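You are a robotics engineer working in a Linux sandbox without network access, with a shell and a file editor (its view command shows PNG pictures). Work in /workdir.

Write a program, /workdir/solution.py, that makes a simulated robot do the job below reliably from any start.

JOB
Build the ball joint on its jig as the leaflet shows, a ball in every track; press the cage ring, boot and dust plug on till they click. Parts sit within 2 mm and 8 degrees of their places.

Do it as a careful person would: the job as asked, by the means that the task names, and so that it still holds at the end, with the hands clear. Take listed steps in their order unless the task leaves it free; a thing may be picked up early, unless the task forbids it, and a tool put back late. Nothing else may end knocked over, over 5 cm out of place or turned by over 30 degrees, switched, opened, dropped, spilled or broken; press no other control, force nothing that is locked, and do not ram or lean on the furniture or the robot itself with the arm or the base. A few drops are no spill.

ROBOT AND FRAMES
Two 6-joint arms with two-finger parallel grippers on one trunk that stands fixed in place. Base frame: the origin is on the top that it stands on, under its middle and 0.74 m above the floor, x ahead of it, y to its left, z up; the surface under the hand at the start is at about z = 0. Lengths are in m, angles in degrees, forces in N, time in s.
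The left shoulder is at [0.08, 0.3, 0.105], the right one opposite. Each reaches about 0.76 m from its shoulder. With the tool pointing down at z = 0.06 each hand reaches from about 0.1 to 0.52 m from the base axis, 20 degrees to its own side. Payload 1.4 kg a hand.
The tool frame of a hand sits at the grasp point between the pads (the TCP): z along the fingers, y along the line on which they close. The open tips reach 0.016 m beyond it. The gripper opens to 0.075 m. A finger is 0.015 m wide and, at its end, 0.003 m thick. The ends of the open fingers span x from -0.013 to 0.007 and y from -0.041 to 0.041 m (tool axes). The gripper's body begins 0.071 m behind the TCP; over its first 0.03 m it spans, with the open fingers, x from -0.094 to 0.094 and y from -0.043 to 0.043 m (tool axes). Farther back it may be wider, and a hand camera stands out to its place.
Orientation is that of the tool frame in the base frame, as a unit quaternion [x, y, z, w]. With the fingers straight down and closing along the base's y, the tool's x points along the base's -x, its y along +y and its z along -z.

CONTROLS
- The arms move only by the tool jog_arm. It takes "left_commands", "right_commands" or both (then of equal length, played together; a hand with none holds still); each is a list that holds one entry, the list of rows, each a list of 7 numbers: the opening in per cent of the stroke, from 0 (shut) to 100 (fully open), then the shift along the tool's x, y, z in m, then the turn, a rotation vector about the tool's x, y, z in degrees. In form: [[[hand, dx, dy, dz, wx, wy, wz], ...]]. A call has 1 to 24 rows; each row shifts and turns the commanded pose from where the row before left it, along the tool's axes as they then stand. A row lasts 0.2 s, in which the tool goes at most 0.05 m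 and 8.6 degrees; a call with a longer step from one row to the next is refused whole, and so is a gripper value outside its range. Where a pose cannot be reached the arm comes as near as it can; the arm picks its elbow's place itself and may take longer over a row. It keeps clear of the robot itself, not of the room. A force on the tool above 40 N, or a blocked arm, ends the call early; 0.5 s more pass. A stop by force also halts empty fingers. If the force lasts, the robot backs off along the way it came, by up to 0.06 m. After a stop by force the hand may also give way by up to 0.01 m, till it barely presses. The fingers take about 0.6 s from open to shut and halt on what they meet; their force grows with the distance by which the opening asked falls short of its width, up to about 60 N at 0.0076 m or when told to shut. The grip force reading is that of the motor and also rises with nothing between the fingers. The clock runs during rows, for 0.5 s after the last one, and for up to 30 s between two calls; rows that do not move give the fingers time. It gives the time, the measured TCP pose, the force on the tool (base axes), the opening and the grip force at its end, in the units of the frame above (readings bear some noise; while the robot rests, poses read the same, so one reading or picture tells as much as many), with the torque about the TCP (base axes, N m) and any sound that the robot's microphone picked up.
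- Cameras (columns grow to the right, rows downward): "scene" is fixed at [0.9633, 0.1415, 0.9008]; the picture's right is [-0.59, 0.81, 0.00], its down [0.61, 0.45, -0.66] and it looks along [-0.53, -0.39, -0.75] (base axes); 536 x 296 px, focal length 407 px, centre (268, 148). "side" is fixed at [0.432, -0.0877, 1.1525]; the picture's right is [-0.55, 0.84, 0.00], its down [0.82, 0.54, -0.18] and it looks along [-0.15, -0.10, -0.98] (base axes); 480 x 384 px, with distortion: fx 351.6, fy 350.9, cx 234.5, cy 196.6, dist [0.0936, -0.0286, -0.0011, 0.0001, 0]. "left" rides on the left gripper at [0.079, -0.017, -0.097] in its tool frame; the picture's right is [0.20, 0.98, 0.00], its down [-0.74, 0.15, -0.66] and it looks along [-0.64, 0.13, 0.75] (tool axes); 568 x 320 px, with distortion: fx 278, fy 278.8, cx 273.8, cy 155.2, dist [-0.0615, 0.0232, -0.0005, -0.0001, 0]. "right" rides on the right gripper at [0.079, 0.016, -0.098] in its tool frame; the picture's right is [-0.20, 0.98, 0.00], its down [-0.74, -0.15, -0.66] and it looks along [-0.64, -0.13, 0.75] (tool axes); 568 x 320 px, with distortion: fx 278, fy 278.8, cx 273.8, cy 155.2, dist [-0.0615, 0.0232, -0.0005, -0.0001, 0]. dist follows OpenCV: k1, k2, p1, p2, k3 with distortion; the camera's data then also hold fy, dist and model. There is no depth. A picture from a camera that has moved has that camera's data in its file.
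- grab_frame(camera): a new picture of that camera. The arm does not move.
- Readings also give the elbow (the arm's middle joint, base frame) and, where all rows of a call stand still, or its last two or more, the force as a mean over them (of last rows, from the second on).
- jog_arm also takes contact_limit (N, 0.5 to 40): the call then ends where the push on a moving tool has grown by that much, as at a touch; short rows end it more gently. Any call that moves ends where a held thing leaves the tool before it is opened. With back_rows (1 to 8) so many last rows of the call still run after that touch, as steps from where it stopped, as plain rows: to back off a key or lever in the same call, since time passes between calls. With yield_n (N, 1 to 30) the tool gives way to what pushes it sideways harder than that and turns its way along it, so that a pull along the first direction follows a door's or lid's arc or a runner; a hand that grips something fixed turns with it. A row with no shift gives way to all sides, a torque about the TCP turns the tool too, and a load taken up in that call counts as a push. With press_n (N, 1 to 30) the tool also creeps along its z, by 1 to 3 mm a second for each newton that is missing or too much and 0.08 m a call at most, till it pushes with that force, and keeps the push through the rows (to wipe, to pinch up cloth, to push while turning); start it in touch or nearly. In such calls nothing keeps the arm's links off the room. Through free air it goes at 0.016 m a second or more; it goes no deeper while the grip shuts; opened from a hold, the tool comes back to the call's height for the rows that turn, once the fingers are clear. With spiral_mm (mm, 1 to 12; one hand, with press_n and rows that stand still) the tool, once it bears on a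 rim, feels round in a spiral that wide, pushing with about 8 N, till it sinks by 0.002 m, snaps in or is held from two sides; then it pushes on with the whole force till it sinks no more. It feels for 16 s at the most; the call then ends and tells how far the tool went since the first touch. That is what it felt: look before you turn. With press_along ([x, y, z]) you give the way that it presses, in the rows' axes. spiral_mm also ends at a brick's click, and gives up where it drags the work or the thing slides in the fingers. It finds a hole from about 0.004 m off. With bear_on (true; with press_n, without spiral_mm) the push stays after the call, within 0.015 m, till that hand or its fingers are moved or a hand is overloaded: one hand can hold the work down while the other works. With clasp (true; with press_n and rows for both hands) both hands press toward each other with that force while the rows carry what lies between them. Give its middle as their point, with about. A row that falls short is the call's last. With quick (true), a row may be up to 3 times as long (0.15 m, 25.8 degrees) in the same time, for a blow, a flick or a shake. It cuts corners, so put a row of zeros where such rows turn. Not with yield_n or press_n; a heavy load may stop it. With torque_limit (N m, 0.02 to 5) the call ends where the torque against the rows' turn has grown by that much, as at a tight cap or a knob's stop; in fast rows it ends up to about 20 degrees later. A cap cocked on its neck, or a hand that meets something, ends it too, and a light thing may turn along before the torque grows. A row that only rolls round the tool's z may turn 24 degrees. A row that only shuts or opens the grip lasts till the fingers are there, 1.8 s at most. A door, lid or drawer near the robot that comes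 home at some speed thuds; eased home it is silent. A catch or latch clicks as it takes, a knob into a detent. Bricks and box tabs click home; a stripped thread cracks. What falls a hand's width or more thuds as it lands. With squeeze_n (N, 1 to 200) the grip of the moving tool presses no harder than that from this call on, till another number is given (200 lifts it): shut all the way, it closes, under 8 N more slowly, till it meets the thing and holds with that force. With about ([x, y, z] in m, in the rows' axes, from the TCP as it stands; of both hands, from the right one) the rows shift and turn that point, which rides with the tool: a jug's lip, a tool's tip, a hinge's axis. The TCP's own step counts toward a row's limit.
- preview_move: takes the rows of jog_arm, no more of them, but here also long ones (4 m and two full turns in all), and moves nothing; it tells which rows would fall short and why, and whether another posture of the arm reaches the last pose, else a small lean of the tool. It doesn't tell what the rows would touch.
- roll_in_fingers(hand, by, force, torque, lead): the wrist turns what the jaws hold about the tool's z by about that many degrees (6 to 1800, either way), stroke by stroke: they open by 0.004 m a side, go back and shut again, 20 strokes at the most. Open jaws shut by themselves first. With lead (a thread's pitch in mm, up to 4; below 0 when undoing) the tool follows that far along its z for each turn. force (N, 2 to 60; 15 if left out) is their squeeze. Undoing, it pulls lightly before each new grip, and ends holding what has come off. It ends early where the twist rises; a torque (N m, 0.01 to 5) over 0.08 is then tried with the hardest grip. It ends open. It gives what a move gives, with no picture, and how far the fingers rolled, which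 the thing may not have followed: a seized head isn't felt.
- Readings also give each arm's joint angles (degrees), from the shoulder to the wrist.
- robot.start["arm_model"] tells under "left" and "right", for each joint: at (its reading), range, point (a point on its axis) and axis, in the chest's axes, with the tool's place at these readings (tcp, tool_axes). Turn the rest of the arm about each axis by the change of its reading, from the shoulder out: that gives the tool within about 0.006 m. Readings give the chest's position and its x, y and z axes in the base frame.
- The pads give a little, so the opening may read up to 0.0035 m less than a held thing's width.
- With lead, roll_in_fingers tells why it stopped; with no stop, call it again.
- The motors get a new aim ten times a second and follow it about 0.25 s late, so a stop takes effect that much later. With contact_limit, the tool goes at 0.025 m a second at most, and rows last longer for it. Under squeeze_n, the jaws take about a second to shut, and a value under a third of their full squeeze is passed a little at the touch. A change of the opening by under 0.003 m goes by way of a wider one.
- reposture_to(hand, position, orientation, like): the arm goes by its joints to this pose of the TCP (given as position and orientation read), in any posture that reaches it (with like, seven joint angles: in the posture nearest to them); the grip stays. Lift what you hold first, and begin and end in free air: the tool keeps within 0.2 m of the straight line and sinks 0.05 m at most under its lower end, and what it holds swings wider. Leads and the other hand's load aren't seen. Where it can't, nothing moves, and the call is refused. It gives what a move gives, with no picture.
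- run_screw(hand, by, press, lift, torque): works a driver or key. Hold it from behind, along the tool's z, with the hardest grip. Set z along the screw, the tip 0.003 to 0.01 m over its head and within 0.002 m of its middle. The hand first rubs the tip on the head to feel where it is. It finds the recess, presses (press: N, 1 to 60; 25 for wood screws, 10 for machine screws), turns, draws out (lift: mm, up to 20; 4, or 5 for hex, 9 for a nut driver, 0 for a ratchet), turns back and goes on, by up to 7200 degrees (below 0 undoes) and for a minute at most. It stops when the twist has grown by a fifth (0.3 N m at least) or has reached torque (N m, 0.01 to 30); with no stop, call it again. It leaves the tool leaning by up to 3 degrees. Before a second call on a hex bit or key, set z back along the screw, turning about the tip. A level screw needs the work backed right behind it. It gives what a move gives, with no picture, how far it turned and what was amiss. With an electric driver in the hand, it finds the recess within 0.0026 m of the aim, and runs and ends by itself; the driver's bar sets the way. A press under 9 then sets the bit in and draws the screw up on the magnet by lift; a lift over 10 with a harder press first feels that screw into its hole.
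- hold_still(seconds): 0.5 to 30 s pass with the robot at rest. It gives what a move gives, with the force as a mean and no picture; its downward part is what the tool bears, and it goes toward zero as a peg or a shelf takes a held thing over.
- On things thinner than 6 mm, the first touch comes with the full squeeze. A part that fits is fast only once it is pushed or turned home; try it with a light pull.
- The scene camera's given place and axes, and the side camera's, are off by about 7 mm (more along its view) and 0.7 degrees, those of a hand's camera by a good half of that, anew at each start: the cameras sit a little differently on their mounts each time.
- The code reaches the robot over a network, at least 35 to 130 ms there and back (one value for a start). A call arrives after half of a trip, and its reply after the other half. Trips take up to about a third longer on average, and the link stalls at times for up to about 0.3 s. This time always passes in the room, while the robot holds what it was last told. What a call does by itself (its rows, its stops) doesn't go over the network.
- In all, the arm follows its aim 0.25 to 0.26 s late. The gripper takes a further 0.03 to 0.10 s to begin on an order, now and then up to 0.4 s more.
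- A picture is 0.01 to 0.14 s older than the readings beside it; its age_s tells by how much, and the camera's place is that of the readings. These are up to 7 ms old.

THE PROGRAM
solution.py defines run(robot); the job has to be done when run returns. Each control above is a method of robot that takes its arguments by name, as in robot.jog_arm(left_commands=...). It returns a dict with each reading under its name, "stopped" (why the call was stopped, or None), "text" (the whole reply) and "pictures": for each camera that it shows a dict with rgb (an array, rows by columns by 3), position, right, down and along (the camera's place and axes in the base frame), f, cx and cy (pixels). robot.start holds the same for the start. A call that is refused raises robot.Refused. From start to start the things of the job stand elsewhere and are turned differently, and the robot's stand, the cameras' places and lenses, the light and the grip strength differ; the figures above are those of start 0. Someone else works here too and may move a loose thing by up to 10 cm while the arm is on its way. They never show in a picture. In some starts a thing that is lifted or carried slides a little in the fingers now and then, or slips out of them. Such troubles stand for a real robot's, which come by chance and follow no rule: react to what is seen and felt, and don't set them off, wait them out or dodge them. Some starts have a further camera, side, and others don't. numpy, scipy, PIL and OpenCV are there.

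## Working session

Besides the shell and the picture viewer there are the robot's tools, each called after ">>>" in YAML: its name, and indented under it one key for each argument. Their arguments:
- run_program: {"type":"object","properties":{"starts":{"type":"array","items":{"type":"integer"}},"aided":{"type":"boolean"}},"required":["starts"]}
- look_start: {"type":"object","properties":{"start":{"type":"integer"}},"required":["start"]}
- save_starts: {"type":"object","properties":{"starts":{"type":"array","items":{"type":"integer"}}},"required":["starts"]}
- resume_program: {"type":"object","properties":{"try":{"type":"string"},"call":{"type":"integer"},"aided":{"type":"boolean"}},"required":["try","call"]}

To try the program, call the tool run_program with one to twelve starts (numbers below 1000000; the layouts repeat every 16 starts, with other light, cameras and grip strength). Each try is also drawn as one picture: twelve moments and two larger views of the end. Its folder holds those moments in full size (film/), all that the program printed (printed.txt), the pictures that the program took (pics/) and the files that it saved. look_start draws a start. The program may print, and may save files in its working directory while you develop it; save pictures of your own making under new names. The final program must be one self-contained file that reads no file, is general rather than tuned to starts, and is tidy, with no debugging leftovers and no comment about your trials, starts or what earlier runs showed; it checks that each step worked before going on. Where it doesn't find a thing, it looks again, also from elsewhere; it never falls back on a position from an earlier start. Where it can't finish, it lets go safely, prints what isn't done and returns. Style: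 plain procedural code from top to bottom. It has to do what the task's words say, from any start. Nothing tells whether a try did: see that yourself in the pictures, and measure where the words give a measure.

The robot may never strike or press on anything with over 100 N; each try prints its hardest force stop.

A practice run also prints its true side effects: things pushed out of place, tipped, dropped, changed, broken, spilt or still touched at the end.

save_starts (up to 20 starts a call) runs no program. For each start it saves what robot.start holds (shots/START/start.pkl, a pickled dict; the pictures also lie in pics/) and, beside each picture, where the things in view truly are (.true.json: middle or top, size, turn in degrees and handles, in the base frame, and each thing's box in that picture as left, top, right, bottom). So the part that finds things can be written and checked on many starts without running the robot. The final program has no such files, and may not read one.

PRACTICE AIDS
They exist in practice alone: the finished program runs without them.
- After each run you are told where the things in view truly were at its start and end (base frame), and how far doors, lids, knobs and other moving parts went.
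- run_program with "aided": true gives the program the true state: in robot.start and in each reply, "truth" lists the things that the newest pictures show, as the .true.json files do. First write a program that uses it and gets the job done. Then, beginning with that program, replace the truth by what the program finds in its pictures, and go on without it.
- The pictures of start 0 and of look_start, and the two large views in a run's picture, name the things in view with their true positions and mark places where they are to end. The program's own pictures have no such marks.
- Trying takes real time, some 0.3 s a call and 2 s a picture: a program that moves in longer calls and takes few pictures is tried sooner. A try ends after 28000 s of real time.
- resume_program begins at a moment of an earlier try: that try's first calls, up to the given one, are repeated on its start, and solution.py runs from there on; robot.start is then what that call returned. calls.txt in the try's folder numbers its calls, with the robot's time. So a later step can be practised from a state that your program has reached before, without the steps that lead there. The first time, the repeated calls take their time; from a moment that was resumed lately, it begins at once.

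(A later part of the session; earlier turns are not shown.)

```bash
cd /workdir && cat src/p01*.py src/p02*.py src/p03*.py src/p04*.py
```

```text
"""Build the ball joint on its jig: outer race, ball cage, inner race, six balls, cage ring, boot, dust plug.

The hand cameras find each part by fitting its known edges to a picture. The jig serves as the
target against which the arms' readings are corrected. Lengths are in m, angles in radians unless
a name says otherwise, and poses are 4 x 4 matrices.
"""
import re
from contextlib import suppress

import cv2
import numpy as np
from scipy import ndimage
from scipy.spatial.transform import Rotation

MM = 0.001
DEG = np.pi / 180
SIXTH = np.pi / 3
SIDE = {"left": 1.0, "right": -1.0}
OTHER = {"left": "right", "right": "left"}


class Trouble(Exception):
    """The job cannot go on; the message says why."""


class Mishap(Trouble):
    """A step did not work out, but may if it is tried again."""


# ---------------------------------------------------------------- poses

def turn(axis, angle):
    """Pose, or stack of poses, turned about the x, y or z axis."""
    angle = np.asarray(angle, float)
    i, j = {"x": (1, 2), "y": (2, 0), "z": (0, 1)}[axis]
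    pose = np.tile(np.eye(4), angle.shape + (1, 1))
    pose[..., i, i] = pose[..., j, j] = np.cos(angle)
    pose[..., j, i] = np.sin(angle)
    pose[..., i, j] = -np.sin(angle)
    return pose


def shift(x=0.0, y=0.0, z=0.0):
    pose = np.eye(4)
    pose[:3, 3] = x, y, z
    return pose


def step_to_pose(step):
    """Pose from a shift and a rotation vector."""
    pose = shift(*step[:3])
    pose[:3, :3] = Rotation.from_rotvec(step[3:]).as_matrix()
    return pose


def pose_to_step(pose):
    return np.r_[pose[:3, 3], Rotation.from_matrix(pose[:3, :3]).as_rotvec()]


def inverse(pose):
    return np.linalg.inv(pose)


def apply(pose, points):
    return np.asarray(points) @ pose[:3, :3].T + pose[:3, 3]


def wrap(angle, period=2 * np.pi):
    return (angle + period / 2) % period - period / 2


def yaw_of(pose):
    return np.arctan2(pose[1, 0], pose[0, 0])


def tilt_of(pose):
    return np.arccos(np.clip(pose[2, 2], -1, 1))


def upright(pose, z=None):
    """The same place and heading without any tilt."""
    return shift(pose[0, 3], pose[1, 3], pose[2, 3] if z is None else z) @ turn("z", yaw_of(pose))


def pointing(heading, pitch=0.0):
    """Tool orientation: fingers down, camera facing the heading, the tips lifted forward by the pitch."""
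    return turn("z", heading) @ turn("y", np.pi - pitch)


def spread(shift_mm, turn_deg):
    """Covariance of a pose from its standard deviations along and about the three axes."""
    return np.diag(np.r_[np.broadcast_to(shift_mm, 3) * MM, np.broadcast_to(turn_deg, 3) * DEG] ** 2)


# ---------------------------------------------------------------- the arms' geometry

UPPER_ARM, FOREARM, WRIST, TOOL = 0.264, (0.245, 0.06), 0.074, (0.044, 0.1662)
JOINT_RANGE = np.array([[-148, 173], [-88, 118], [2, 175], [-88, 88], [2, 178], [-118, 118]]) * DEG
STROKE = 0.075
TIP = 0.016


def shoulder(hand):
    return np.array([0.06, 0.3 * SIDE[hand], 0.105])


def link_poses(hand, joints):
    """Poses of upper arm, forearm, wrist and tool for one set of joint angles or a stack of them."""
    side, q = SIDE[hand], np.moveaxis(np.asarray(joints), -1, 0)
    upper = shift(*shoulder(hand)) @ turn("z", -side * q[0]) @ shift(0.02) @ turn("y", q[1])
    fore = upper @ shift(z=UPPER_ARM) @ turn("y", q[2] - np.pi / 2)
    wrist = fore @ shift(FOREARM[0], 0, FOREARM[1]) @ turn("y", q[3] - np.pi / 2) @ shift(z=-WRIST)
    tool = wrist @ turn("x", side * (q[4] - np.pi / 2)) @ turn("z", side * q[5]) @ turn("y", np.pi)
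    return upper, fore, wrist, tool @ shift(TOOL[0], 0, TOOL[1])


def tool_pose(hand, joints):
    return link_poses(hand, joints)[3]


def joints_for(hand, pose):
    """Joint angles for a tool pose or a stack of them; NaN where it is too far away."""
    side = SIDE[hand]
    wrist = (pose @ shift(-TOOL[0], 0, -TOOL[1]))[..., :3, 3] - shoulder(hand)
    heading = np.arctan2(wrist[..., 1], wrist[..., 0])
    local = turn("z", -heading) @ pose @ turn("y", np.pi)
    lean = np.arctan2(local[..., 0, 2], local[..., 2, 2])
    out = np.hypot(wrist[..., 0], wrist[..., 1]) - 0.02 + WRIST * np.sin(lean)
    up = wrist[..., 2] + WRIST * np.cos(lean)
    fore = np.hypot(*FOREARM)
    cos = (out ** 2 + up ** 2 - UPPER_ARM ** 2 - fore ** 2) / (2 * UPPER_ARM * fore)
    bend = np.arccos(np.where(abs(cos) <= 1, cos, np.nan))
    lift = np.arctan2(out, up) - np.arctan2(fore * np.sin(bend), UPPER_ARM + fore * cos)
    elbow = bend + np.arctan2(FOREARM[1], FOREARM[0])
    sway = np.pi / 2 - side * np.arcsin(np.clip(local[..., 1, 2], -1, 1))
    roll = side * np.arctan2(local[..., 1, 0], local[..., 1, 1])
    return np.stack([-side * heading, lift, elbow, np.pi + lean - lift - elbow, sway, roll], -1)


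def joint_room(joints):
    """Angle left to the nearest joint end, a nearly straight elbow counting as one; below 0 if out of reach."""
    room = np.minimum(joints - JOINT_RANGE[:, 0], JOINT_RANGE[:, 1] - joints).min(-1)
    return np.nan_to_num(np.minimum(room, joints[..., 2] - 24 * DEG), nan=-1.0)


def beads(start, end, count):
    """Spheres (x, y, z, radius in mm) in a row."""
    return np.linspace(start, end, count) * MM


def link_spheres(hand, opening):
    """Spheres that enclose upper arm, forearm, wrist and tool, each in its own frame."""
    tool = [beads((-44, 0, -170, 38), (-44, 0, -110, 38), 3), beads((20, 0, -135, 14), (60, 0, -112, 14), 3),
            beads((86, -17 * SIDE[hand], -106, 20), (86, -17 * SIDE[hand], -106, 20), 1)]
    for side in (-1, 1):
        y = side * opening / MM / 2
        tool += [beads((-78, side * 28, -86, 20), (-10, side * 28, -86, 20), 3),
                 beads((3, y + side * 1.3, 13, 3), (2, y + side * 3.7, -10, 4), 4),
                 beads((-4.5, y + side * 1.3, 13, 3), (-22, y + side * 3.7, -10, 4), 4),
                 beads((-1, y + side * 7, -24, 8), (-6, y + side * 13, -54, 14), 3),
                 beads((-30, y + side * 7, -24, 8), (-78, y + side * 10, -70, 16), 4)]
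    return [beads((0, 0, 60, 40), (0, 0, 264, 42), 6),
            np.vstack([beads((10, 0, 25, 42), (50, 0, 60, 42), 2), beads((95, 0, 60, 36), (245, 0, 60, 40), 5)]),
            beads((45, 0, 45, 34), (65, 0, 0, 38), 2), np.vstack(tool)]


def arm_spheres(hand, joints, opening, load=None):
    """Middles (postures, spheres, 3) and radii of the spheres of an arm and its load, and each one's link."""
    local = link_spheres(hand, opening)
    if load is not None:
        local[3] = np.vstack([local[3], load])
    poses = link_poses(hand, np.atleast_2d(joints))
    middles = [(pose[:, :3, :3] @ part[:, :3].T + pose[:, :3, 3:]).transpose(0, 2, 1) for pose, part in zip(poses, local)]
    return np.concatenate(middles, 1), np.vstack(local)[:, 3], np.repeat(range(4), [len(part) for part in local])


# ---------------------------------------------------------------- the shapes of jig and parts (mm)
#
# Each shape stands on z = 0. Lobes, bolt holes, cage fingers and hexagon corners lie on its x axis,
# ball tracks 30 degrees from it; the jig's label is on its -x side. A shape has
#   edges   rows of a point and the edge's direction there
#   walls   cones (r0, z0, r1, z1) whose outline depends on the view
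#   solid   tells which points lie inside it
#   hull    upright cylinders (x, y, radius, top) that enclose it
#   period  the turn after which it looks the same, 0 if it is round

def circle(radius, z, x=0.0, y=0.0, start=0.0, end=2 * np.pi):
    count = max(4, int(radius * (end - start) / 2.5), int((end - start) * 1.3))
    a = start + (np.arange(count) + 0.5) * (end - start) / count
    return np.c_[x + radius * np.cos(a), y + radius * np.sin(a), np.full(count, z), -np.sin(a), np.cos(a), 0 * a]


def line(start, end):
    start, span = np.array(start, float), np.subtract(end, start)
    count = max(2, int(np.linalg.norm(span) / 2.5))
    along = (np.arange(count)[:, None] + 0.5) / count
    return np.c_[start + along * span, np.tile(span / np.linalg.norm(span), (count, 1))]


def rectangle(x0, x1, y, z):
    corners = [(x0, -y, z), (x1, -y, z), (x1, y, z), (x0, y, z)]
    return np.vstack([line(corners[i - 1], corners[i]) for i in range(4)])


def sixfold(*edges):
    edges = np.vstack(edges)
    return np.vstack([np.c_[apply(t, edges[:, :3]), apply(t, edges[:, 3:])] for t in turn("z", np.arange(6) * SIXTH)])


def hexagon(corner, z):
    return sixfold(line((corner, 0, z), (corner / 2, corner * np.sin(SIXTH), z)))


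def tracked_wall(radius, pitch, track, top, outward):
    """Edges of a cylinder wall into which six ball tracks are cut."""
    land = SIXTH / 2 - np.arccos((radius ** 2 + pitch ** 2 - track ** 2) / (2 * radius * pitch))
    mouth = np.arccos((radius ** 2 - pitch ** 2 - track ** 2) / (2 * track * pitch))
    start, end = (-mouth, mouth) if outward else (mouth, 2 * np.pi - mouth)
    x, y = radius * np.cos(land), radius * np.sin(land)
    edges = [line((x, side * y, 0), (x, side * y, top)) for side in (-1, 1)]
    for z in (0, top):
        edges += [circle(radius, z, 0, 0, -land, land),
                  circle(track, z, pitch * np.cos(SIXTH / 2), pitch / 2, SIXTH / 2 + start, SIXTH / 2 + end)]
    return sixfold(*edges)


def folded(x, y):
    """Radius of points, and their x and y once turned and mirrored into the first 30 degrees."""
    radius, angle = np.hypot(x, y), abs(wrap(np.arctan2(y, x), SIXTH))
    return radius, radius * np.cos(angle), radius * np.sin(angle)


def off_track(u, v, pitch):
    return np.hypot(u - pitch * np.cos(SIXTH / 2), v - pitch / 2)


def revolved(profile, bore=-1.0):
    """Solid of revolution from its outside (radius, height), bottom to top."""
    radii, heights = np.array(profile, float).T

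    def solid(x, y, z):
        radius = np.hypot(x, y)
        return (radius > bore + 0.3) & (radius < np.interp(z, heights, radii, left=0, right=0) - 0.3)
    return solid


def jig_solid(x, y, z):
    radius, u, v = folded(x, y)
    post = (u + v * np.tan(SIXTH / 2) < np.interp(z, [42.5, 48.5], [8.9, 5.2])) & (z < 48.2)
    discs = radius < np.interp(z, [18.9, 19.0, 22.7, 24.5], [40.5, 27.9, 27.9, 26.2], right=0)
    return post | discs | (abs(x) < 54.9) & (abs(y) < 61) & (z < 9.2)


def outer_solid(x, y, z):
    radius, u, v = folded(x, y)
    return (z > 0) & (z < 25.5) & (radius > 29.05) & (radius < 39.2) & (off_track(u, v, 27.35) > 8.0)


def inner_solid(x, y, z):
    radius, u, v = folded(x, y)
    return (z > 0) & ((radius < 14.9) & (z < 32.7) | (z < 19.4) & (radius < 22.15) & (off_track(u, v, 27.9) > 8.2))


def cage_solid(x, y, z):
    radius, _, v = folded(x, y)
    width = np.interp(radius, [23.7, 27.85], [3.7, 5.8]) * np.interp(z, [14.3, 18.3], [1, 0.2], right=0)
    return (z > 0) & (radius > 23.9) & (radius < 27.65) & ((z < 2.5) | (v < width))


def cage_finger():
    edges = [circle(27.85, 2.7, 0, 0, 0.215, SIXTH - 0.215), circle(23.7, 2.7, 0, 0, 0.164, SIXTH - 0.164)]
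    for side in (-1, 1):
        for x, y, tip in ((27.2, 5.95, 27.75), (23.4, 3.85, 24.6)):
            edges += [line((x, side * y, 2.7), (x, side * y, 14.3)), line((x, side * y, 14.3), (tip, side, 18.5))]
    return np.vstack(edges)


def shape(edges, walls, solid, hull, period=0.0):
    hull = np.array(hull, float) * MM
    return {"edges": np.vstack(edges), "walls": walls, "solid": solid, "hull": hull, "period": period,
            "radius": (np.hypot(hull[:, 0], hull[:, 1]) + hull[:, 2]).max(), "height": hull[:, 3].max()}


SCREWS = [(x, y) for x in (-44.9, 44.9) for y in (-50.9, 50.9)]
BOOT_OUTSIDE = [(43.3, 0), (43.3, 7), (32.2, 8), (32.2, 22), (25, 29), (28.2, 33), (20.5, 39), (23.7, 43), (15.6, 49), (15.6, 69)]
SHAPES = {
    "jig": shape([rectangle(-55.15, 55.15, 61.3, 9.4), rectangle(-55.15, 55.15, 61.3, 0), circle(40.8, 19.2), circle(40.8, 9.9),
                  circle(28.2, 19.2), hexagon(5.55, 48.5), hexagon(9.2, 24.7),
                  sixfold(line((9.2, 0, 24.7), (9.2, 0, 42.5)), line((9.2, 0, 42.5), (5.55, 0, 48.5)))]
                 + [circle(4.35, 11.7, x, y) for x, y in SCREWS], [], jig_solid,
                 [(0, 0, 60, 10), (0, 0, 41, 25), (0, 0, 9.2, 48.5)] + [(x, y, 9, 12.5) for x, y in SCREWS], np.pi),
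    "outer race": shape([circle(39.5, 25.6), circle(39.5, 0), tracked_wall(28.85, 27.35, 7.8, 26, True),
                         sixfold(circle(1.9, 26, 34.05))], [(39.5, 0, 39.5, 26)], outer_solid, [(0, 0, 40, 26)], SIXTH),
    "ball cage": shape([circle(27.85, 0), circle(23.7, 0), sixfold(cage_finger())], [], cage_solid, [(0, 0, 28, 18.5)], SIXTH),
    "inner race": shape([circle(15.15, 32.9), circle(15.15, 19.6), hexagon(9.45, 34), tracked_wall(22.35, 27.9, 8.0, 19.6, False)],
                        [(15.15, 19.6, 15.15, 33)], inner_solid, [(0, 0, 22.5, 19.6), (0, 0, 15.2, 34)], SIXTH),
    "ball": shape([np.zeros((0, 6))], [], lambda x, y, z: x ** 2 + y ** 2 + (z - 7.5) ** 2 < 7.3 ** 2, [(0, 0, 7.5, 15)]),
    "cage ring": shape([circle(27.6, 0.6), circle(27.6, 11.2), circle(23.8, 11.2), circle(23.8, 0.6)], [(27.6, 1, 27.6, 11)],
                       revolved([(27.6, 0.6), (27.6, 11)], 23.8), [(0, 0, 27.8, 12)]),
    "boot": shape([circle(43.3, 0), circle(43.3, 7), circle(32.2, 16), circle(32.2, 22), circle(28.2, 33), circle(23.7, 43),
                   circle(15.6, 69), circle(11.1, 69)], [(15.6, 49, 15.6, 69)], revolved(BOOT_OUTSIDE),
                  [(0, 0, 44, 8), (0, 0, 32.5, 25), (0, 0, 28.2, 36), (0, 0, 23.7, 46), (0, 0, 15.6, 69.5)]),
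    "dust plug": shape([circle(14.85, 10.5), circle(14.85, 12.8), circle(7.4, 13), circle(7.4, 28.6)], [(7.4, 13, 7.4, 28.6)],
                       revolved([(10, 0), (10, 10.5), (14.85, 10.6), (14.85, 12.5), (7.4, 12.6), (7.4, 28.4)]),
                       [(0, 0, 15, 13), (0, 0, 7.5, 29)]),
}


def outline(kind, eye):
    """Edges (m) of a shape as they appear from an eye given in the shape's frame."""
    eye = eye / MM
    edges = [SHAPES[kind]["edges"]]
    facing = np.arctan2(eye[1], eye[0])
    for r0, z0, r1, z1 in SHAPES[kind]["walls"]:
        ratio = (r0 + (r1 - r0) * (eye[2] - z0) / (z1 - z0)) / np.hypot(eye[0], eye[1])
        for a in facing + np.array([-1, 1]) * np.arccos(np.clip(ratio, -1, 1)):
            edges.append(line((r0 * np.cos(a), r0 * np.sin(a), z0), (r1 * np.cos(a), r1 * np.sin(a), z1)))
    if kind == "ball":
        rim = circle(15, 0) * [0.5, 0.5, 1, 1, 1, 1]
        toward = turn("z", facing) @ turn("y", np.arctan2(np.hypot(eye[0], eye[1]), eye[2] - 7.5))
        edges.append(np.c_[apply(toward, rim[:, :3]) + [0, 0, 7.5], apply(toward, rim[:, 3:])])
    return np.vstack(edges) * [MM, MM, MM, 1, 1, 1]


def finger_edges(hand, opening):
    """Outline (m) of the two open fingers as the hand's camera sees it, in the tool frame."""
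    edges = []
    for side in (-1, 1):
        def at(x, out, z):
            return x, side * (opening / MM / 2 + out), z
        edges += [line(at(5.93, 2.62, 15.82), at(5.93, 7.43, -10.83)), line(at(5.93, 7.43, -10.83), at(5.93, 19.64, -40)),
                  line(at(5.93, 0, 15.82), at(5.93, 2.62, 15.82)), line(at(5.93, 0, 15.82), at(-7.28, 0, 15.82)),
                  line(at(-7.28, -0.08, 15.82), at(-49, 2.03, -33))]
    return np.vstack(edges) * [MM, MM, MM, 1, 1, 1]


# ---------------------------------------------------------------- fitting shapes to pictures
#
# A view holds a picture, its lens and the camera's pose; a hand camera's view also holds the tool's
# pose and opening. A thing is a dict with a kind and a pose in the base frame.

def make_view(picture, camera=None):
    if camera is None:
        camera = shift(*picture["position"])
        camera[:3, :3] = Rotation.from_matrix(np.array([picture["right"], picture["down"], picture["along"]]).T).as_matrix()
    rgb = np.ascontiguousarray(picture["rgb"][..., :3])
    tones = np.sqrt(cv2.GaussianBlur(rgb.astype(np.float32), (0, 0), 0.6) + 8) * 16
    gx, gy = cv2.Sobel(tones, -1, 1, 0) / 8, cv2.Sobel(tones, -1, 0, 1) / 8
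    energy = (gx * gx + gy * gy).sum(2)
    grain = np.dstack([(gx * gx - gy * gy).sum(2), 2 * (gx * gy).sum(2)]) / (energy + 16)[..., None]
    lens = np.array([[picture["f"], 0, picture["cx"]], [0, picture.get("fy", picture["f"]), picture["cy"]], [0, 0, 1]], float)
    return {"rgb": rgb, "tones": tones, "energy": energy, "grain": grain, "camera": camera, "lens": lens,
            "distortion": np.array(picture.get("dist", np.zeros(5)), float), "fingers": np.zeros(rgb.shape[:2], bool)}


def project(view, points):
    """Pixels of points in the base frame; far outside the picture for those behind or beside the camera."""
    local = (np.asarray(points) - view["camera"][:3, 3]) @ view["camera"][:3, :3]
    depth = np.maximum(local[..., 2], 1e-3)
    x, y = np.clip(local[..., 0] / depth, -3, 3), np.clip(local[..., 1] / depth, -3, 3)
    k1, k2, p1, p2, k3 = view["distortion"]
    r2 = np.minimum(x * x + y * y, 1.8)
    gain = 1 + r2 * (k1 + r2 * (k2 + r2 * k3))
    u = x * gain + 2 * p1 * x * y + p2 * (r2 + 2 * x * x)
    v = y * gain + p1 * (r2 + 2 * y * y) + 2 * p2 * x * y
    return np.stack([u, v], -1) * view["lens"][[0, 1], [0, 1]] + view["lens"][:2, 2]


def rays(view, pixels):
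    flat = cv2.undistortPoints(np.asarray(pixels, float).reshape(-1, 1, 2), view["lens"], view["distortion"])[:, 0]
    along = np.c_[flat, np.ones(len(flat))] @ view["camera"][:3, :3].T
    return along / np.linalg.norm(along, axis=1, keepdims=True)


def on_level(view, pixels, z):
    """Where the pixels' rays meet the height z."""
    along, eye = rays(view, pixels), view["camera"][:3, 3]
    return eye + along * ((z - eye[2]) / np.minimum(along[:, 2], -1e-3))[:, None]


def sample(image, pixels, smooth=cv2.INTER_LINEAR):
    """Values of an image at pixels given as a table or a grid; 0 outside."""
    grid = np.asarray(pixels, np.float32)
    if grid.ndim == 2:
        return sample(image, grid[:, None], smooth)[:, 0] if len(grid) else np.zeros((0,) + image.shape[2:])
    return cv2.remap(image, grid[..., 0], grid[..., 1], smooth)


def in_picture(view, pixels, border=3):
    return ((pixels >= border) & (pixels <= np.array(view["rgb"].shape[1::-1]) - 1 - border)).all(-1)


def behind_fingers(points, eye, opening, grow=1.2):
    """Which points, given like the eye in the tool frame, the gripper hides."""
    eye, span = eye / MM, (points - eye) / MM
    first = np.clip((14 - eye[0]) / np.minimum(span[:, 0], -1e-6), 0, 1)
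    last = np.clip((16 + grow - eye[2]) / np.maximum(span[:, 2], 1e-6), first, 1)
    along = first[:, None] + (last - first)[:, None] * np.linspace(0, 1, 40)
    x, y, z = (eye[i] + along * span[:, i:i + 1] for i in range(3))
    out = abs(y) - opening / MM / 2
    finger = (out > -grow) & (out < np.interp(z, [-53, -10.8, 15.8], [25.5, 7.4, 2.6]) + grow) & (z < 15.9 + grow)
    finger &= (x < 6 + grow) & (x > -7.3 - 0.86 * (15.8 - z) - 1.5 * grow)
    return (finger | (z < -56) & (x < 14.1) & (abs(y) < 78)).any(1)


def finger_mask(view):
    height, width = view["rgb"].shape[:2]
    pixels = np.dstack(np.meshgrid(np.arange(1, width + 2, 3.0), np.arange(1, height + 2, 3.0)))
    to_tool, eye = inverse(view["tool"]), view["camera"][:3, 3]
    covered = behind_fingers(apply(to_tool, eye + rays(view, pixels)), apply(to_tool, eye), view["opening"])
    return np.kron(covered.reshape(pixels.shape[:2]), np.ones((3, 3), bool))[:height, :width]


def behind_thing(points, eye, thing):
    """Which points a thing hides from the eye."""
    form, to_thing = SHAPES[thing["kind"]], inverse(thing["pose"])
    start = apply(to_thing, points)
    along = apply(to_thing, eye) - start
    along /= np.linalg.norm(along, axis=1, keepdims=True)
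    to_middle = [0, 0, form["height"] / 2] - start
    nearest = (to_middle * along).sum(1)
    chord = form["radius"] ** 2 + form["height"] ** 2 / 4 - (to_middle ** 2).sum(1) + nearest ** 2
    half = np.sqrt(np.maximum(chord, 0))
    near = (chord > 0) & (nearest + half > 0)
    first = np.maximum(nearest - half, 1.5 * MM)[near, None]
    steps = first + ((nearest + half)[near, None] - first) * np.linspace(0, 1, 44) ** 1.4
    x, y, z = ((start[near, i:i + 1] + steps * along[near, i:i + 1]) / MM for i in range(3))
    hidden = np.zeros(len(points), bool)
    hidden[near] = form["solid"](x, y, z).any(1)
    return hidden


def in_sight(view, points, things):
    """Which points lie in the picture and are hidden neither by the gripper nor by the things."""
    eye = view["camera"][:3, 3]
    seen = in_picture(view, project(view, points))
    if "tool" in view:
        to_tool = inverse(view["tool"])
        seen[seen] = ~behind_fingers(apply(to_tool, points[seen]), apply(to_tool, eye), view["opening"])
    for thing in things:
        seen[seen] = ~behind_thing(points[seen], eye, thing)
    return seen


def seen_edges(view, thing, others=(), fixed=()):
    """Visible edges of a thing and of those fixed to it, in the thing's frame."""
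    eye, to_thing, found = view["camera"][:3, 3], inverse(thing["pose"]), []
    for member in [thing, *fixed]:
        edges = outline(member["kind"], apply(inverse(member["pose"]), eye))
        edges = edges[in_sight(view, apply(member["pose"], edges[:, :3]), [thing, *fixed, *others])]
        relative = to_thing @ member["pose"]
        found.append(np.c_[apply(relative, edges[:, :3]), edges[:, 3:] @ relative[:3, :3].T])
    return np.vstack(found)


def edge_pixels(view, pose, edges):
    """Pixels of edge points and the edges' normals there."""
    pixels = project(view, apply(pose, edges[:, :3]))
    along = project(view, apply(pose, edges[:, :3] + 1e-4 * edges[:, 3:])) - pixels
    return pixels, along[:, ::-1] * [-1, 1] / (np.linalg.norm(along, axis=1, keepdims=True) + 1e-12)


def doubled(normals):
    return np.c_[normals[:, 0] ** 2 - normals[:, 1] ** 2, 2 * normals[:, 0] * normals[:, 1]].astype(np.float32)


def agreement(view, pose, edges):
    """How well the picture's edges follow the given ones: 1 at best, about 0 by chance."""
    pixels, normals = edge_pixels(view, pose, edges)
    return float((sample(view["grain"], pixels) * doubled(normals)).sum() / (len(edges) + 4))


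def agreement_map(view, pose, edges, reach, grain=None):
    """The agreement for every shift in the picture by up to reach pixels."""
    pixels, normals = edge_pixels(view, pose, edges)
    low = np.floor(pixels.min(0)).astype(int) - 3
    size = np.ceil(pixels.max(0)).astype(int) + 4 - low
    stencil = np.zeros((size[1], size[0], 2), np.float32)
    cells = np.round(pixels).astype(int) - low
    np.add.at(stencil, (cells[:, 1], cells[:, 0]), doubled(normals))
    window = cv2.warpAffine(view["grain"] if grain is None else grain, np.c_[np.eye(2), reach - low].astype(float),
                            tuple(int(v) for v in size + 2 * reach), flags=cv2.INTER_NEAREST)
    return cv2.matchTemplate(window, cv2.GaussianBlur(stencil, (0, 0), 0.9), cv2.TM_CCORR) / (len(edges) + 4)


def edge_offsets(view, pixels, normals, reach):
    """Distance along each normal to the nearest clear edge, and a weight for it."""
    steps = np.arange(-reach - 1, reach + 1.01, 0.5)
    across = pixels[:, None] + steps[None, :, None] * normals[:, None]
    sideways = (normals[:, ::-1] * [1, -1])[:, None]
    profile = sum(sample(view["tones"], across + k * sideways, cv2.INTER_CUBIC) for k in (-1, 0, 1)) / 3
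    profile = profile ** 2 / (2 * profile.mean((1, 2), keepdims=True) + 1)
    slope = np.linalg.norm(profile[:, 2:] - profile[:, :-2], axis=2)
    before, here, after, steps = slope[:, :-2], slope[:, 1:-1], slope[:, 2:], steps[2:-2]
    merit = np.where((here >= before) & (here > after), np.sqrt(here) * np.exp(-(steps / reach) ** 2), 0)
    best = np.arange(len(pixels)), merit.argmax(1)
    fine = 0.25 * (before[best] - after[best]) / np.minimum(before[best] - 2 * here[best] + after[best], -1e-6)
    found = (merit[best] > 0) & in_picture(view, pixels, reach + 2)
    return np.where(found, steps[best[1]] + fine, 0), found * here[best] ** 2 / (here[best] ** 2 + 36)


def pixel_slopes(view, pose, points):
    """Change of the points' pixels with a small step of the pose: (points, 2, 6)."""
    pixels = project(view, apply(pose, points))
    return np.stack([project(view, apply(pose @ step_to_pose(step), points)) - pixels for step in np.eye(6) * 1e-6], -1) * 1e6


def refine(view, pose, edges, guess, covariance, reaches=(3, 2.5, 2, 1.5, 1.5)):
    """Pull the pose onto the picture's edges. Also gives what the picture alone says: information and pull."""
    stiffness = np.linalg.inv(covariance)
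    for reach in reaches:
        pixels, normals = edge_pixels(view, pose, edges)
        offsets, weights = edge_offsets(view, pixels, normals, reach)
        slopes = (pixel_slopes(view, pose, edges[:, :3]) * normals[:, :, None]).sum(1)
        weights = weights / 0.3 ** 2 * min(1.0, 60 / max(weights.sum(), 1))
        away, step = pose_to_step(inverse(guess) @ pose), np.zeros(6)
        for _ in range(5):
            robust = weights / (1 + ((offsets - slopes @ step) / (reach / 3.5)) ** 2)
            information, pull = slopes.T @ (robust[:, None] * slopes), slopes.T @ (robust * offsets)
            step = np.linalg.solve(information + stiffness, pull - stiffness @ away)
        pose = pose @ step_to_pose(step)
    return pose, information, pull - information @ step


def locate(view, thing, covariance, others=(), fixed=(), variants=None):
    """Fit a thing near its pose, which is uncertain by the covariance (in the thing's own frame).

    The search also starts from each variant, a pose relative to the thing's. Gives the best fit with its
    score, or None if too little of the thing is in sight.
    """
    guess, form = thing["pose"], SHAPES[thing["kind"]]
    middle = np.array([[0, 0, form["height"] / 2]])
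    grain = view["grain"] * ~view["fingers"][..., None] if thing.get("place") != "hand" else view["grain"]

    def edges_at(pose):
        carried = [dict(member, pose=pose @ inverse(guess) @ member["pose"]) for member in fixed]
        return seen_edges(view, dict(thing, pose=pose), others, carried)

    starts = []
    for variant in [np.eye(4)] if variants is None else variants:
        pose = guess @ variant
        edges = edges_at(pose)
        if len(edges) < 12:
            continue
        slopes = pixel_slopes(view, guess, middle)[0]
        scatter = slopes @ covariance @ slopes.T + 0.5 * np.eye(2)
        reach = int(np.clip(3 * np.sqrt(np.linalg.eigvalsh(scatter)[1]), 2, 110))
        shifts = np.dstack(np.meshgrid(*[np.arange(-reach, reach + 1.0)] * 2))
        surprise = (shifts @ np.linalg.inv(scatter) * shifts).sum(2)
        merit = agreement_map(view, pose, edges, reach, grain) - 0.006 * surprise
        moved = shifts.reshape(-1, 2)[merit.argmax()]
        target, gain = project(view, apply(guess, middle))[0] + moved, covariance @ slopes.T @ np.linalg.inv(scatter)
        step = gain @ moved
        for _ in range(3):
            step = step + gain @ (target - project(view, apply(guess @ step_to_pose(step), middle))[0])
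        starts.append((merit.max(), guess @ step_to_pose(step) @ variant, guess @ variant))
    best = None
    for _, pose, origin in sorted(starts, key=lambda start: -start[0])[:3]:
        for reaches in ((4, 3, 3), (2.5, 2, 1.5, 1.5)):
            edges = edges_at(pose)
            if len(edges) < 12:
                break
            to_origin = adjoint(inverse(origin) @ guess)
            pose, information, pull = refine(view, pose, edges, origin, to_origin @ covariance @ to_origin.T, reaches)
        else:
            fit = {"pose": pose, "information": information, "pull": pull, "edges": edges, "points": len(edges),
                   "score": agreement(view, pose, edges)}
            if best is None or fit["score"] > best["score"]:
                best = fit
    return best


def adjoint(pose):
    """Matrix that carries a small step from a pose's own frame into its parent's."""
    matrix, (x, y, z) = np.kron(np.eye(2), pose[:3, :3]), pose[:3, 3]
    matrix[:3, 3:] = np.array([[0, -z, y], [z, 0, -x], [-y, x, 0]]) @ pose[:3, :3]
    return matrix


def headings(kind, step=6 * DEG):
    """Variants that try every heading in which a shape looks different."""
    period = SHAPES[kind]["period"]
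    return list(turn("z", np.arange(-period / 2, period / 2 - 1e-6, step))) if period else None
```

```bash
cd /workdir && cat src/p05*.py src/p06*.py src/p07*.py
```

```text
# ---------------------------------------------------------------- correcting the arms' readings
#
# One Kalman filter holds, for each arm, the error of each joint reading (a lasting offset, a passing
# one and the play) and the error of its camera's mount, and besides these the jig's place.

MOUNTS = {"left": (78.56, -16.32, -97.38, -34.35, -27.97, 74.69), "right": (78.65, 16.21, -98.46, -29.52, -36.22, 96.81)}
FIRST_ERROR = {"left": 0, "right": 24}
JIG_PLACE = slice(48, 51)
OFFSET_SPREAD = np.array([1.0, 1.0, 1.2, 2.5, 2.5, 3.5]) * DEG
PASSING_SPREAD = np.array([0.13, 0.15, 0.17, 0.25, 0.35, 0.2]) * DEG
PLAY = np.array([0.04, 0.03, 0.03, 0.08, 0.1, 0.03]) * DEG


def errors_of(hand, group):
    """Where an arm's offsets (0), passing offsets (1), play (2) or mount error (3) lie in the filter's state."""
    return slice(FIRST_ERROR[hand] + 6 * group, FIRST_ERROR[hand] + 6 * group + 6)


def start_filter(job):
    job["state"] = np.r_[np.tile(np.r_[np.zeros(12), PLAY, np.zeros(6)], 2), np.zeros(3)]
    arm = np.r_[OFFSET_SPREAD, PASSING_SPREAD, np.full(6, 0.08 * DEG), np.full(3, 4 * MM), np.full(3, 0.25 * DEG)]
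    job["covariance"] = np.diag(np.r_[arm, arm, 15 * MM, 15 * MM, 3 * DEG] ** 2)


def joint_errors(job, hand, state=None, slack=None):
    state = job["state"] if state is None else state
    slack = job[hand]["slack"] if slack is None else slack
    return state[errors_of(hand, 0)] + state[errors_of(hand, 1)] - state[errors_of(hand, 2)] * slack


def true_joints(job, hand, state=None):
    return job[hand]["joints"] + joint_errors(job, hand, state)


def true_tool(job, hand, state=None):
    return tool_pose(hand, true_joints(job, hand, state))


def mount(job, hand, state=None):
    """The camera's pose in the tool frame."""
    error = (job["state"] if state is None else state)[errors_of(hand, 3)]
    return step_to_pose(np.array(MOUNTS[hand]) * np.r_[[MM] * 3, [DEG] * 3] + np.r_[error[:3], 0, 0, 0]) @ step_to_pose(np.r_[0, 0, 0, error[3:]])


def jig_pose(job, state=None):
    x, y, heading = (job["state"] if state is None else state)[JIG_PLACE]
    return shift(x, y) @ turn("z", heading)


def let_drift(job, hand, travel):
    """The passing offsets are forgotten as the joints travel."""
    kept = np.exp(-(travel + 0.3 * travel.max()) / (25 * DEG))
    scale = np.ones(len(job["state"]))
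    scale[errors_of(hand, 1)] = kept
    job["state"] = job["state"] * scale
    job["covariance"] = job["covariance"] * np.outer(scale, scale)
    job["covariance"][errors_of(hand, 1), errors_of(hand, 1)] += np.diag((1 - kept ** 2) * PASSING_SPREAD ** 2)


def state_slopes(relative, state):
    """Change of a pose, given as a function of the filter's state, with that state."""
    back = inverse(relative(state))
    return np.array([pose_to_step(back @ relative(state + step)) for step in np.eye(len(state)) * 1e-6]).T * 1e6


def seen_by(job, hand, placed):
    """A thing's pose in the camera's frame as a function of the state; placed gives it in the base frame."""
    return lambda state: inverse(true_tool(job, hand, state) @ mount(job, hand, state)) @ placed(state)


def uncertainty(job, relative):
    slopes = state_slopes(relative, job["state"])
    return slopes @ job["covariance"] @ slopes.T


def learn(job, view, fit, relative, floor):
    """Take a fit into the filter; floor is the covariance of what no picture can tell better."""
    measured = inverse(view["camera"]) @ fit["pose"]
    soften = np.linalg.inv(np.eye(6) + fit["information"] @ floor)
    information, pull = soften @ fit["information"], soften @ fit["pull"]
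    before, state, stiffness = job["state"], job["state"], np.linalg.inv(job["covariance"])
    for _ in range(3):
        slopes = state_slopes(relative, state)
        miss = pose_to_step(inverse(measured) @ relative(state))
        total = stiffness + slopes.T @ information @ slopes
        state = state + np.linalg.solve(total, slopes.T @ (pull - information @ miss) - stiffness @ (state - before))
    job["state"], job["covariance"] = state, np.linalg.inv(total)
    place_view(job, view)


def place_view(job, view):
    """Give a hand camera's view, taken in the arm's present posture, its best known pose."""
    view["joints"], view["tool"] = true_joints(job, view["hand"]), true_tool(job, view["hand"])
    view["camera"] = view["tool"] @ mount(job, view["hand"])


def look(job, hand):
    """A new view from a hand's camera."""
    reply = job["robot"].grab_frame(camera=hand)
    job["heard"] += str(reply.get("heard") or "")
    view = make_view(reply["pictures"][hand], np.eye(4))
    view.update(hand=hand, opening=job[hand]["opening"])
    place_view(job, view)
    view["fingers"] = finger_mask(view)
    return view


def learn_mount(job, hand):
    """Find where the camera truly sits from the open fingers in its picture."""
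    view = look(job, hand)
    tool, edges, best = view["tool"], finger_edges(hand, view["opening"]), (-1.0, None)
    for depth in np.arange(-12, 13, 3) * MM:
        pose = shift(*(view["camera"][:3, 2] * depth)) @ tool
        merit = agreement_map(view, pose, edges, 36)
        row, column = np.unravel_index(merit.argmax(), merit.shape)
        aside = view["camera"][:3, :2] @ [column - 36, row - 36] * (0.112 + depth) / view["lens"][0, 0]
        if merit.max() > best[0]:
            best = merit.max(), shift(*aside) @ pose

    def relative(state):
        return inverse(mount(job, hand, state))
    pose, information, pull = refine(view, best[1], edges, tool, uncertainty(job, relative), (5, 4, 3, 2, 1.5, 1.5))
    if agreement(view, pose, edges) < 0.5:
        return False
    learn(job, view, {"pose": pose, "information": information, "pull": pull}, relative, spread(0.15, 0.1))
    return True


# ---------------------------------------------------------------- moving an arm
#
# A joint follows its command like a spring with friction. So each command leads the wanted angle by
# the friction in the direction of travel, by what the wanted push bends the joint, and by a bias that
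# is learnt from where the joint came to rest.

FRICTION = np.array([0.3, 0.62, 0.47, 0.6, 0.52, 0.42]) * DEG
STIFFNESS = np.array([80.0, 80.0, 80.0, 10.0, 10.0, 10.0])
WEIGHTS = {"outer race": 4.2, "inner race": 2.0, "boot": 0.8}
FAST, GENTLE, SLOW = 0.04, 0.02, 0.008


def read_joints(hand, reply):
    pose = tool_pose(hand, np.delete(reply[hand + "_joint angles"], 2) * DEG)
    pose[:3, 3] = reply[hand + "_position"]
    return joints_for(hand, pose)


def start_arms(job):
    for hand in SIDE:
        joints = read_joints(hand, job["robot"].start)
        job[hand] = {"joints": joints, "command": joints, "bias": np.zeros(6), "slack": np.zeros(6), "lead": np.zeros(6),
                     "grip": 100.0, "held": None, "parked": False, "barred": np.full((1, 6), 9.0)}
    take_readings(job, job["robot"].start)


def take_readings(job, reply):
    job["heard"] += str(reply.get("heard") or "")
    for hand in SIDE:
        arm, joints = job[hand], read_joints(hand, reply)
        travel = joints - arm["joints"]
        let_drift(job, hand, abs(travel))
        arm.update(joints=joints, slack=np.clip(arm["slack"] + travel / (0.15 * DEG), -1, 1), opening=reply[hand + "_opening"])


def jacobian(hand, joints):
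    """Motion of the tool (shift and turn in base axes) with each joint."""
    poses = tool_pose(hand, joints + np.vstack([np.zeros(6), np.eye(6) * 1e-6]))
    turns = Rotation.from_matrix(poses[1:, :3, :3] @ poses[0, :3, :3].T).as_rotvec()
    return np.c_[poses[1:, :3, 3] - poses[0, :3, 3], turns].T * 1e6


def weight(hand, joints, thing):
    """The wrench with which the tool holds a thing up."""
    if thing is None or not thing["borne"]:
        return np.zeros(6)
    force = np.array([0, 0, WEIGHTS.get(thing["kind"], 0.0)])
    return np.r_[force, np.cross(tool_pose(hand, joints)[:3, :3] @ thing["in_tool"][:3, 3], force)]


def filled(corners, step=3 * DEG):
    """Postures at short steps along joint angles from corner to corner."""
    return np.vstack([np.linspace(a, b, int(abs(b - a).max() / step) + 2)[:-1] for a, b in zip(corners, corners[1:])] + [corners[-1]])


def rows_through(job, hand, stops):
    """The robot's rows that lead from the first of these commanded postures through the others."""
    poses = tool_pose(hand, np.array(stops))
    steps = [pose_to_step(inverse(a) @ b) for a, b in zip(poses, poses[1:])]
    return [[float(v) for v in np.r_[job[hand]["grip"], step[:3], step[3:] / DEG]] for step in steps]


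def bar(job, hand, joints):
    """Remember a posture that the robot will not take."""
    job[hand]["barred"] = np.vstack([job[hand]["barred"], joints])


def robot_allows(job, hand, corners):
    """Ask the robot whether it would go this way, for it keeps clear of itself by rules of its own."""
    arm, path = job[hand], filled(corners, DEG)
    stops = path[np.linspace(0, len(path) - 1, 25).astype(int)[1:]]
    rows = rows_through(job, hand, np.vstack([arm["command"], stops - joint_errors(job, hand) + arm["bias"]]))
    try:
        text = job["robot"].preview_move(**{hand + "_commands": [rows]})["text"]
    except job["robot"].Refused:
        return False
    short = re.search(r"fall short: row (\d+)", text)
    if short:
        bar(job, hand, stops[[int(short.group(1)) - 1] + [-1] * ("no clear posture" in text)])
    return not short


def send_commands(job, hand, stretches, pace, rest=0):
    """Lead the arm's command through stretches of joint angles."""
    arm, stops = job[hand], [job[hand]["command"]]
    for stretch in stretches:
        dense = filled(np.vstack([stops[-1], stretch]), 1.5 * DEG)
        poses = tool_pose(hand, dense)
        turned = Rotation.from_matrix(poses[1:, :3, :3] @ poses[:-1, :3, :3].transpose(0, 2, 1)).magnitude()
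        turned = np.maximum(turned, abs(np.diff(dense, axis=0)).max(1)) / min(8 * DEG, 5 * pace)
        effort = np.r_[0, np.cumsum(np.maximum(np.linalg.norm(np.diff(poses[:, :3, 3], axis=0), axis=1) / pace, turned))]
        marks = np.linspace(0, effort[-1], int(effort[-1]) + 2)[1:]
        stops += list(np.array([np.interp(marks, effort, angles) for angles in dense.T]).T)
    stops += [stops[-1]] * rest
    rows = rows_through(job, hand, stops)
    for first in range(0, len(rows), 24):
        reply = job["robot"].jog_arm(**{hand + "_commands": [rows[first:first + 24]]})
        take_readings(job, reply)
        arm["command"] = stops[min(first + 24, len(rows))]
        if "out of reach" in reply["text"]:
            bar(job, hand, arm["command"] + joint_errors(job, hand))
        if reply["stopped"] or "out of reach" in reply["text"]:
            arm.update(command=arm["joints"] + arm["bias"], lead=np.zeros(6))
            raise Mishap("the %s arm was stopped (%s)" % (hand, reply["stopped"] or "out of reach"))


def follow(job, hand, path, pace, push=None):
    """Go along a path of true joint angles; in touch with something, push is the force with which to bear down on it."""
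    arm = job[hand]
    lead, furthest, commands = arm["lead"].copy(), true_joints(job, hand), []
    for joints in path:
        moves = abs(joints - furthest) > 0.06 * DEG
        lead, furthest = np.where(moves, np.sign(joints - furthest), lead), np.where(moves, joints, furthest)
        errors = joint_errors(job, hand, slack=np.where(abs(lead) == 1, lead, arm["slack"]))
        wrench = weight(hand, joints, arm["held"]) - [0, 0, push or 0, 0, 0, 0]
        commands.append(joints - errors + arm["bias"] + FRICTION * lead + jacobian(hand, joints).T @ wrench / STIFFNESS)
        if len(commands) == 1:
            take_up = arm["command"] + 0.8 * FRICTION * (lead - arm["lead"])
    before = arm["joints"]
    send_commands(job, hand, [take_up, commands] if len(path) > 1 else [commands], pace)
    moved = abs(arm["joints"] - before) > 0.08 * DEG
    arm["lead"], arm["slack"] = lead, np.where(moved & (len(path) > 1) & (abs(lead) == 1), lead, arm["slack"])
    if push is None:
        miss = path[-1] - true_joints(job, hand)
        arm["bias"] = arm["bias"] + np.where(moved, 0.35, np.where(miss * lead > 0, 0.7, 0)) * miss


def straight_path(hand, start, end):
    """Joint angles along the straight way between two tool poses."""
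    step = pose_to_step(inverse(start) @ end)
    count = int(max(np.linalg.norm(step[:3]) / (6 * MM), np.linalg.norm(step[3:]) / (4 * DEG))) + 1
    return joints_for(hand, np.array([start @ step_to_pose(step * k / count) for k in range(1, count + 1)]))


def set_grip(job, hand, opening):
    job[hand]["grip"] = float(np.clip(opening / STROKE * 100, 0, 100))
    send_commands(job, hand, [], SLOW, rest=1)


def settle(job, hand, pose, tolerance=0.6 * MM, tries=5):
    """Correct what is left between the tool and a pose near by, in free air."""
    for _ in range(tries):
        joints, tool = true_joints(job, hand), true_tool(job, hand)
        miss = pose[:3, 3] - tool[:3, 3]
        turned = np.linalg.norm(pose_to_step(inverse(tool) @ pose)[3:]) > 0.6 * DEG
        if not turned and np.linalg.norm(miss * [1, 1, 0.5]) < tolerance:
            return
        if turned:
            joints = joints_for(hand, pose)
        else:
            joints[:3] += np.linalg.solve(jacobian(hand, joints)[:3, :3], miss)
        if joint_room(joints) < 0:
            raise Mishap("a pose is out of the %s arm's reach" % hand)
        follow(job, hand, [joints], SLOW)


# ---------------------------------------------------------------- keeping clear of things
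#
# The chart is a grid over the bench, square to the jig, that marks where bare bench has been seen.
# Whatever else lies in front of the jig or beside it counts as low clutter. Whatever lies behind it
# counts as a leaflet, whose face leans back from the last bare place, and then comes the wall.

CELL, CHART_SIZE = 0.004, 401
LEAFLET_LINE, WALL_LINE, LEAFLET_SLOPE = 0.17, 0.47, 1.75
CLUTTER, BOOT_HIGH = 0.04, 0.075
LEVELS = np.array([CLUTTER, BOOT_HIGH, 0.11, 0.15, 0.19, 0.23, 0.275, 2.0])
MARGIN = 0.012
OTHER_ARM, LEAFLET_AND_WALL, BODY, BARRED = 2, slice(3, 5), slice(6, 9), 9


def start_chart(job):
    steps = (np.arange(CHART_SIZE) - CHART_SIZE // 2) * CELL
    local = np.dstack([*np.meshgrid(steps, steps, indexing="ij"), np.zeros((CHART_SIZE, CHART_SIZE))])
    job["chart"] = {"local": local, "bare": np.zeros((CHART_SIZE, CHART_SIZE), bool)}
    chart_obstacles(job)


def chart_obstacles(job):
    """For each level, the distance of each cell from what may stand that high; below 0 inside."""
    chart = job["chart"]
    depth, clear, points = chart["local"][..., 0], chart["bare"].copy(), apply(jig_pose(job), chart["local"])[..., :2]
    for thing in standing(job):
        clear |= np.linalg.norm(points - thing["pose"][:2, 3], axis=2) < SHAPES[thing["kind"]]["radius"] + 8 * MM
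    covered = ndimage.binary_opening(~clear, np.ones((3, 3)), border_value=1)
    by_arms = np.min([np.linalg.norm(points - shoulder(hand)[:2], axis=2) for hand in SIDE], 0) < 0.11
    wide = ndimage.binary_opening(covered & (depth > LEAFLET_LINE) & ~by_arms, np.ones((12, 5)))
    front = np.where(wide, depth, np.inf).min(0)
    leaflet = np.where((depth >= front) & ~by_arms, np.clip((depth - front) * LEAFLET_SLOPE, CLUTTER + MM, 0.27), 0)
    boots = [thing for thing in job["things"] if thing["kind"] == "boot"]
    high = covered & ((np.linalg.norm(chart["local"], axis=2) > 0.5) | (not boots))
    for boot in boots:
        high |= (np.linalg.norm(points - boot["pose"][:2, 3], axis=2) < 0.145) & (boot["place"] == "bench")
    tall = np.where(depth > WALL_LINE, 2.0, leaflet)
    layers = [covered] + [tall > below for below in LEVELS[:-1]] + [high]
    chart["distances"] = np.dstack([cv2.distanceTransform(np.uint8(~layer), cv2.DIST_L2, 5).clip(0, 999)
                                    - cv2.distanceTransform(np.uint8(layer), cv2.DIST_L2, 5) for layer in layers]) * CELL


def chart_cells(job, points):
    cells = np.round(apply(inverse(jig_pose(job)), points)[..., :2] / CELL).astype(int) + CHART_SIZE // 2
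    return tuple(np.moveaxis(np.clip(cells, 0, CHART_SIZE - 1), -1, 0))


def standing(job):
    return [thing for thing in job["things"] if thing["place"] != "hand"]


def upright_distance(aside, above):
    """Distance from an upright body, given how far a point is beside it and above it."""
    return np.hypot(np.maximum(aside, 0), np.maximum(above, 0)) + np.minimum(np.maximum(aside, above), 0)


def load_spheres(thing):
    """Spheres in the tool frame that enclose a held thing."""
    if thing is None:
        return None
    spheres, bottom = [], 0.0
    for _, _, radius, top in SHAPES[thing["kind"]]["hull"]:
        size = min(radius, (top - bottom) / 2)
        count = int(np.ceil(np.pi * (radius - size) / size)) + 1
        angles = np.arange(count) * 2 * np.pi / count
        spheres += [((radius - size) * np.cos(a), (radius - size) * np.sin(a), (top + bottom) / 2, size * 1.15) for a in angles]
        bottom = top
    return np.c_[apply(thing["in_tool"], np.array(spheres)[:, :3]), np.array(spheres)[:, 3]]


def gaps(job, hand, joints, opening, held=None, skip=()):
    """Clearance of each posture (rows) from each obstacle (columns).

    The columns: charted clutter, the room that moved things may take up, the other arm, the leaflet,
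    the wall, the bench, three for the robot's own body, the barred postures, and each known thing.
    """
    middles, radii, link = arm_spheres(hand, joints, opening, load_spheres(held))
    heights, outer = middles[..., 2], link > 0

    def from_spheres(others, sizes, which):
        between = np.linalg.norm(middles[:, which, None] - others[..., None, :, :], axis=3)
        return (between - radii[which, None] - sizes).min((1, 2))

    def from_cylinders(cylinders):
        x, y, radius, top = np.array(cylinders).T
        aside = np.hypot(middles[:, outer, :1] - x, middles[:, outer, 1:2] - y) - radius
        return (upright_distance(aside, heights[:, outer, None] - top) - radii[outer, None]).min((1, 2))

    if "chart" in job:
        aside = job["chart"]["distances"][chart_cells(job, middles)]
        apart = upright_distance(aside, heights[..., None] - np.r_[LEVELS, BOOT_HIGH]) - radii[:, None]
        columns = [apart[:, outer, 0].min(1), np.minimum(apart[..., -1], heights - radii - CLUTTER)[:, outer].min(1),
                   apart[:, :, 1:-2].min((1, 2)), apart[..., -2].min(1)]
    else:
        columns = [(heights - radii - BOOT_HIGH)[:, outer].min(1)] * 2 + [np.ones(len(heights))] * 2
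    other = OTHER[hand]
    other_middles, other_radii, _ = arm_spheres(other, true_joints(job, other), job[other]["opening"])
    pole = beads((0, 0, 60, 32), (-200, 0, 560, 45), 16)
    columns.insert(OTHER_ARM, from_spheres(other_middles[0], other_radii + (0.01 if "calibrated" in job[other] else 0.02), link >= 0))
    columns += [(heights - radii).min(1) + MARGIN,
                from_spheres(pole[:, :3], pole[:, 3], link >= 0),
                from_spheres(middles[:, link == 0], radii[link == 0] - MARGIN, link == 3),
                from_cylinders([(0, 0, 0.055, 0.055)] + [(*shoulder(side)[:2], 0.052, 0.15) for side in SIDE]),
                np.linalg.norm((np.atleast_2d(joints)[:, None] - job[hand]["barred"]) * [1, 1, 1, 0.6, 0.6, 0.3], axis=2).min(1) / 4 - 0.015]
    for thing in standing(job):
        if not any(thing is skipped for skipped in skip):
            hull = SHAPES[thing["kind"]]["hull"]
            columns.append(from_cylinders(np.c_[apply(thing["pose"], hull[:, :3] * [1, 1, 0])[:, :2], hull[:, 2], hull[:, 3] + thing["pose"][2, 3]]))
    return np.array(columns).T


def is_clear(job, hand, corners):
    """Whether a route keeps its margin, or at least gains room from its two ends on."""
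    path = filled(corners)
    if joint_room(path).min() < min(DEG, joint_room(path[[0, -1]]).min() - 1e-6):
        return False
    room = gaps(job, hand, path, job[hand]["opening"], job[hand]["held"])
    gone = np.r_[0, np.cumsum(np.linalg.norm(np.diff(tool_pose(hand, path)[:, :3, 3], axis=0), axis=1))][:, None]
    gain = np.where(np.arange(room.shape[1]) < 2, 0.25, np.where(room[0] < -0.02, 0.0, 0.06))
    return bool((room >= np.minimum(MARGIN, np.minimum(room[0] + gain * gone, room[-1] + gain * (gone[-1] - gone)) - 2 * MM)).all())


def raised(hand, joints, height):
    """Posture with the tool at least that high, drawn toward the shoulder as far as that takes."""
    pose = tool_pose(hand, joints)
    inward = np.r_[(shoulder(hand) - pose[:3, 3])[:2], 0]
    for part in np.arange(0, 0.5, 0.05):
        lifted = joints_for(hand, shift(*(inward * part + [0, 0, max(height - pose[2, 3], 0)])) @ pose)
        if joint_room(lifted) > 2 * DEG:
            return lifted
    return joints


def routes(job, hand, goal, effort):
    """Corners of ways from the arm's posture to the goal, the plainer ones first."""
    start = true_joints(job, hand)
    yield [start, goal]
    for height in (0.06, 0.075, 0.09, 0.11, 0.13, 0.15, 0.17):
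        yield [start, raised(hand, start, height), raised(hand, goal, height), goal]
    ends = [raised(hand, joints, tool_pose(hand, joints)[2, 3] + 0.04) for joints in (start, goal)]
    bank = job[hand]["bank"]
    detour = (abs(bank - start) + abs(bank - goal)) @ [2, 1.5, 1.5, 1, 1, 0.4]
    for k, via in enumerate(bank[np.argsort(detour * job["dice"].uniform(1, 1.5, len(bank)))[:effort]]):
        yield [start, *ends[:1][:k % 2], via, *ends[1:][:k // 2 % 2], goal]


def travel(job, hand, goal, pace=FAST, effort=150, onward=()):
    """Move to a posture by a clear way, if the robot can then go on through the onward postures; else False."""
    for corners in routes(job, hand, goal, effort):
        if is_clear(job, hand, corners):
            if robot_allows(job, hand, [*corners, *onward]):
                for start, end in zip(corners, corners[1:]):
                    if abs(end - start).max() > 1e-6:
                        follow(job, hand, filled([start, end])[1:], pace)
                return True
            if gaps(job, hand, np.array([goal, *onward]), 0.0)[:, BARRED].min() < 0:
                break
    return False


def posture_bank(job, hand, count=9000):
    """Many postures with the hand well above the bench, to look from and to pass through."""
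    radius, bearing, height, heading, pitch = job["dice"].uniform(
        [0.12, -np.pi, 0.085, -110 * DEG, -25 * DEG], [0.52, np.pi, 0.21, 110 * DEG, 25 * DEG], (count, 5)).T
    poses = pointing(bearing + heading, pitch)
    poses[:, :3, 3] = np.c_[shoulder(hand)[:2] + radius[:, None] * np.c_[np.cos(bearing), np.sin(bearing)], height]
    joints = joints_for(hand, poses)
    return joints[joint_room(joints) > 7 * DEG]
```

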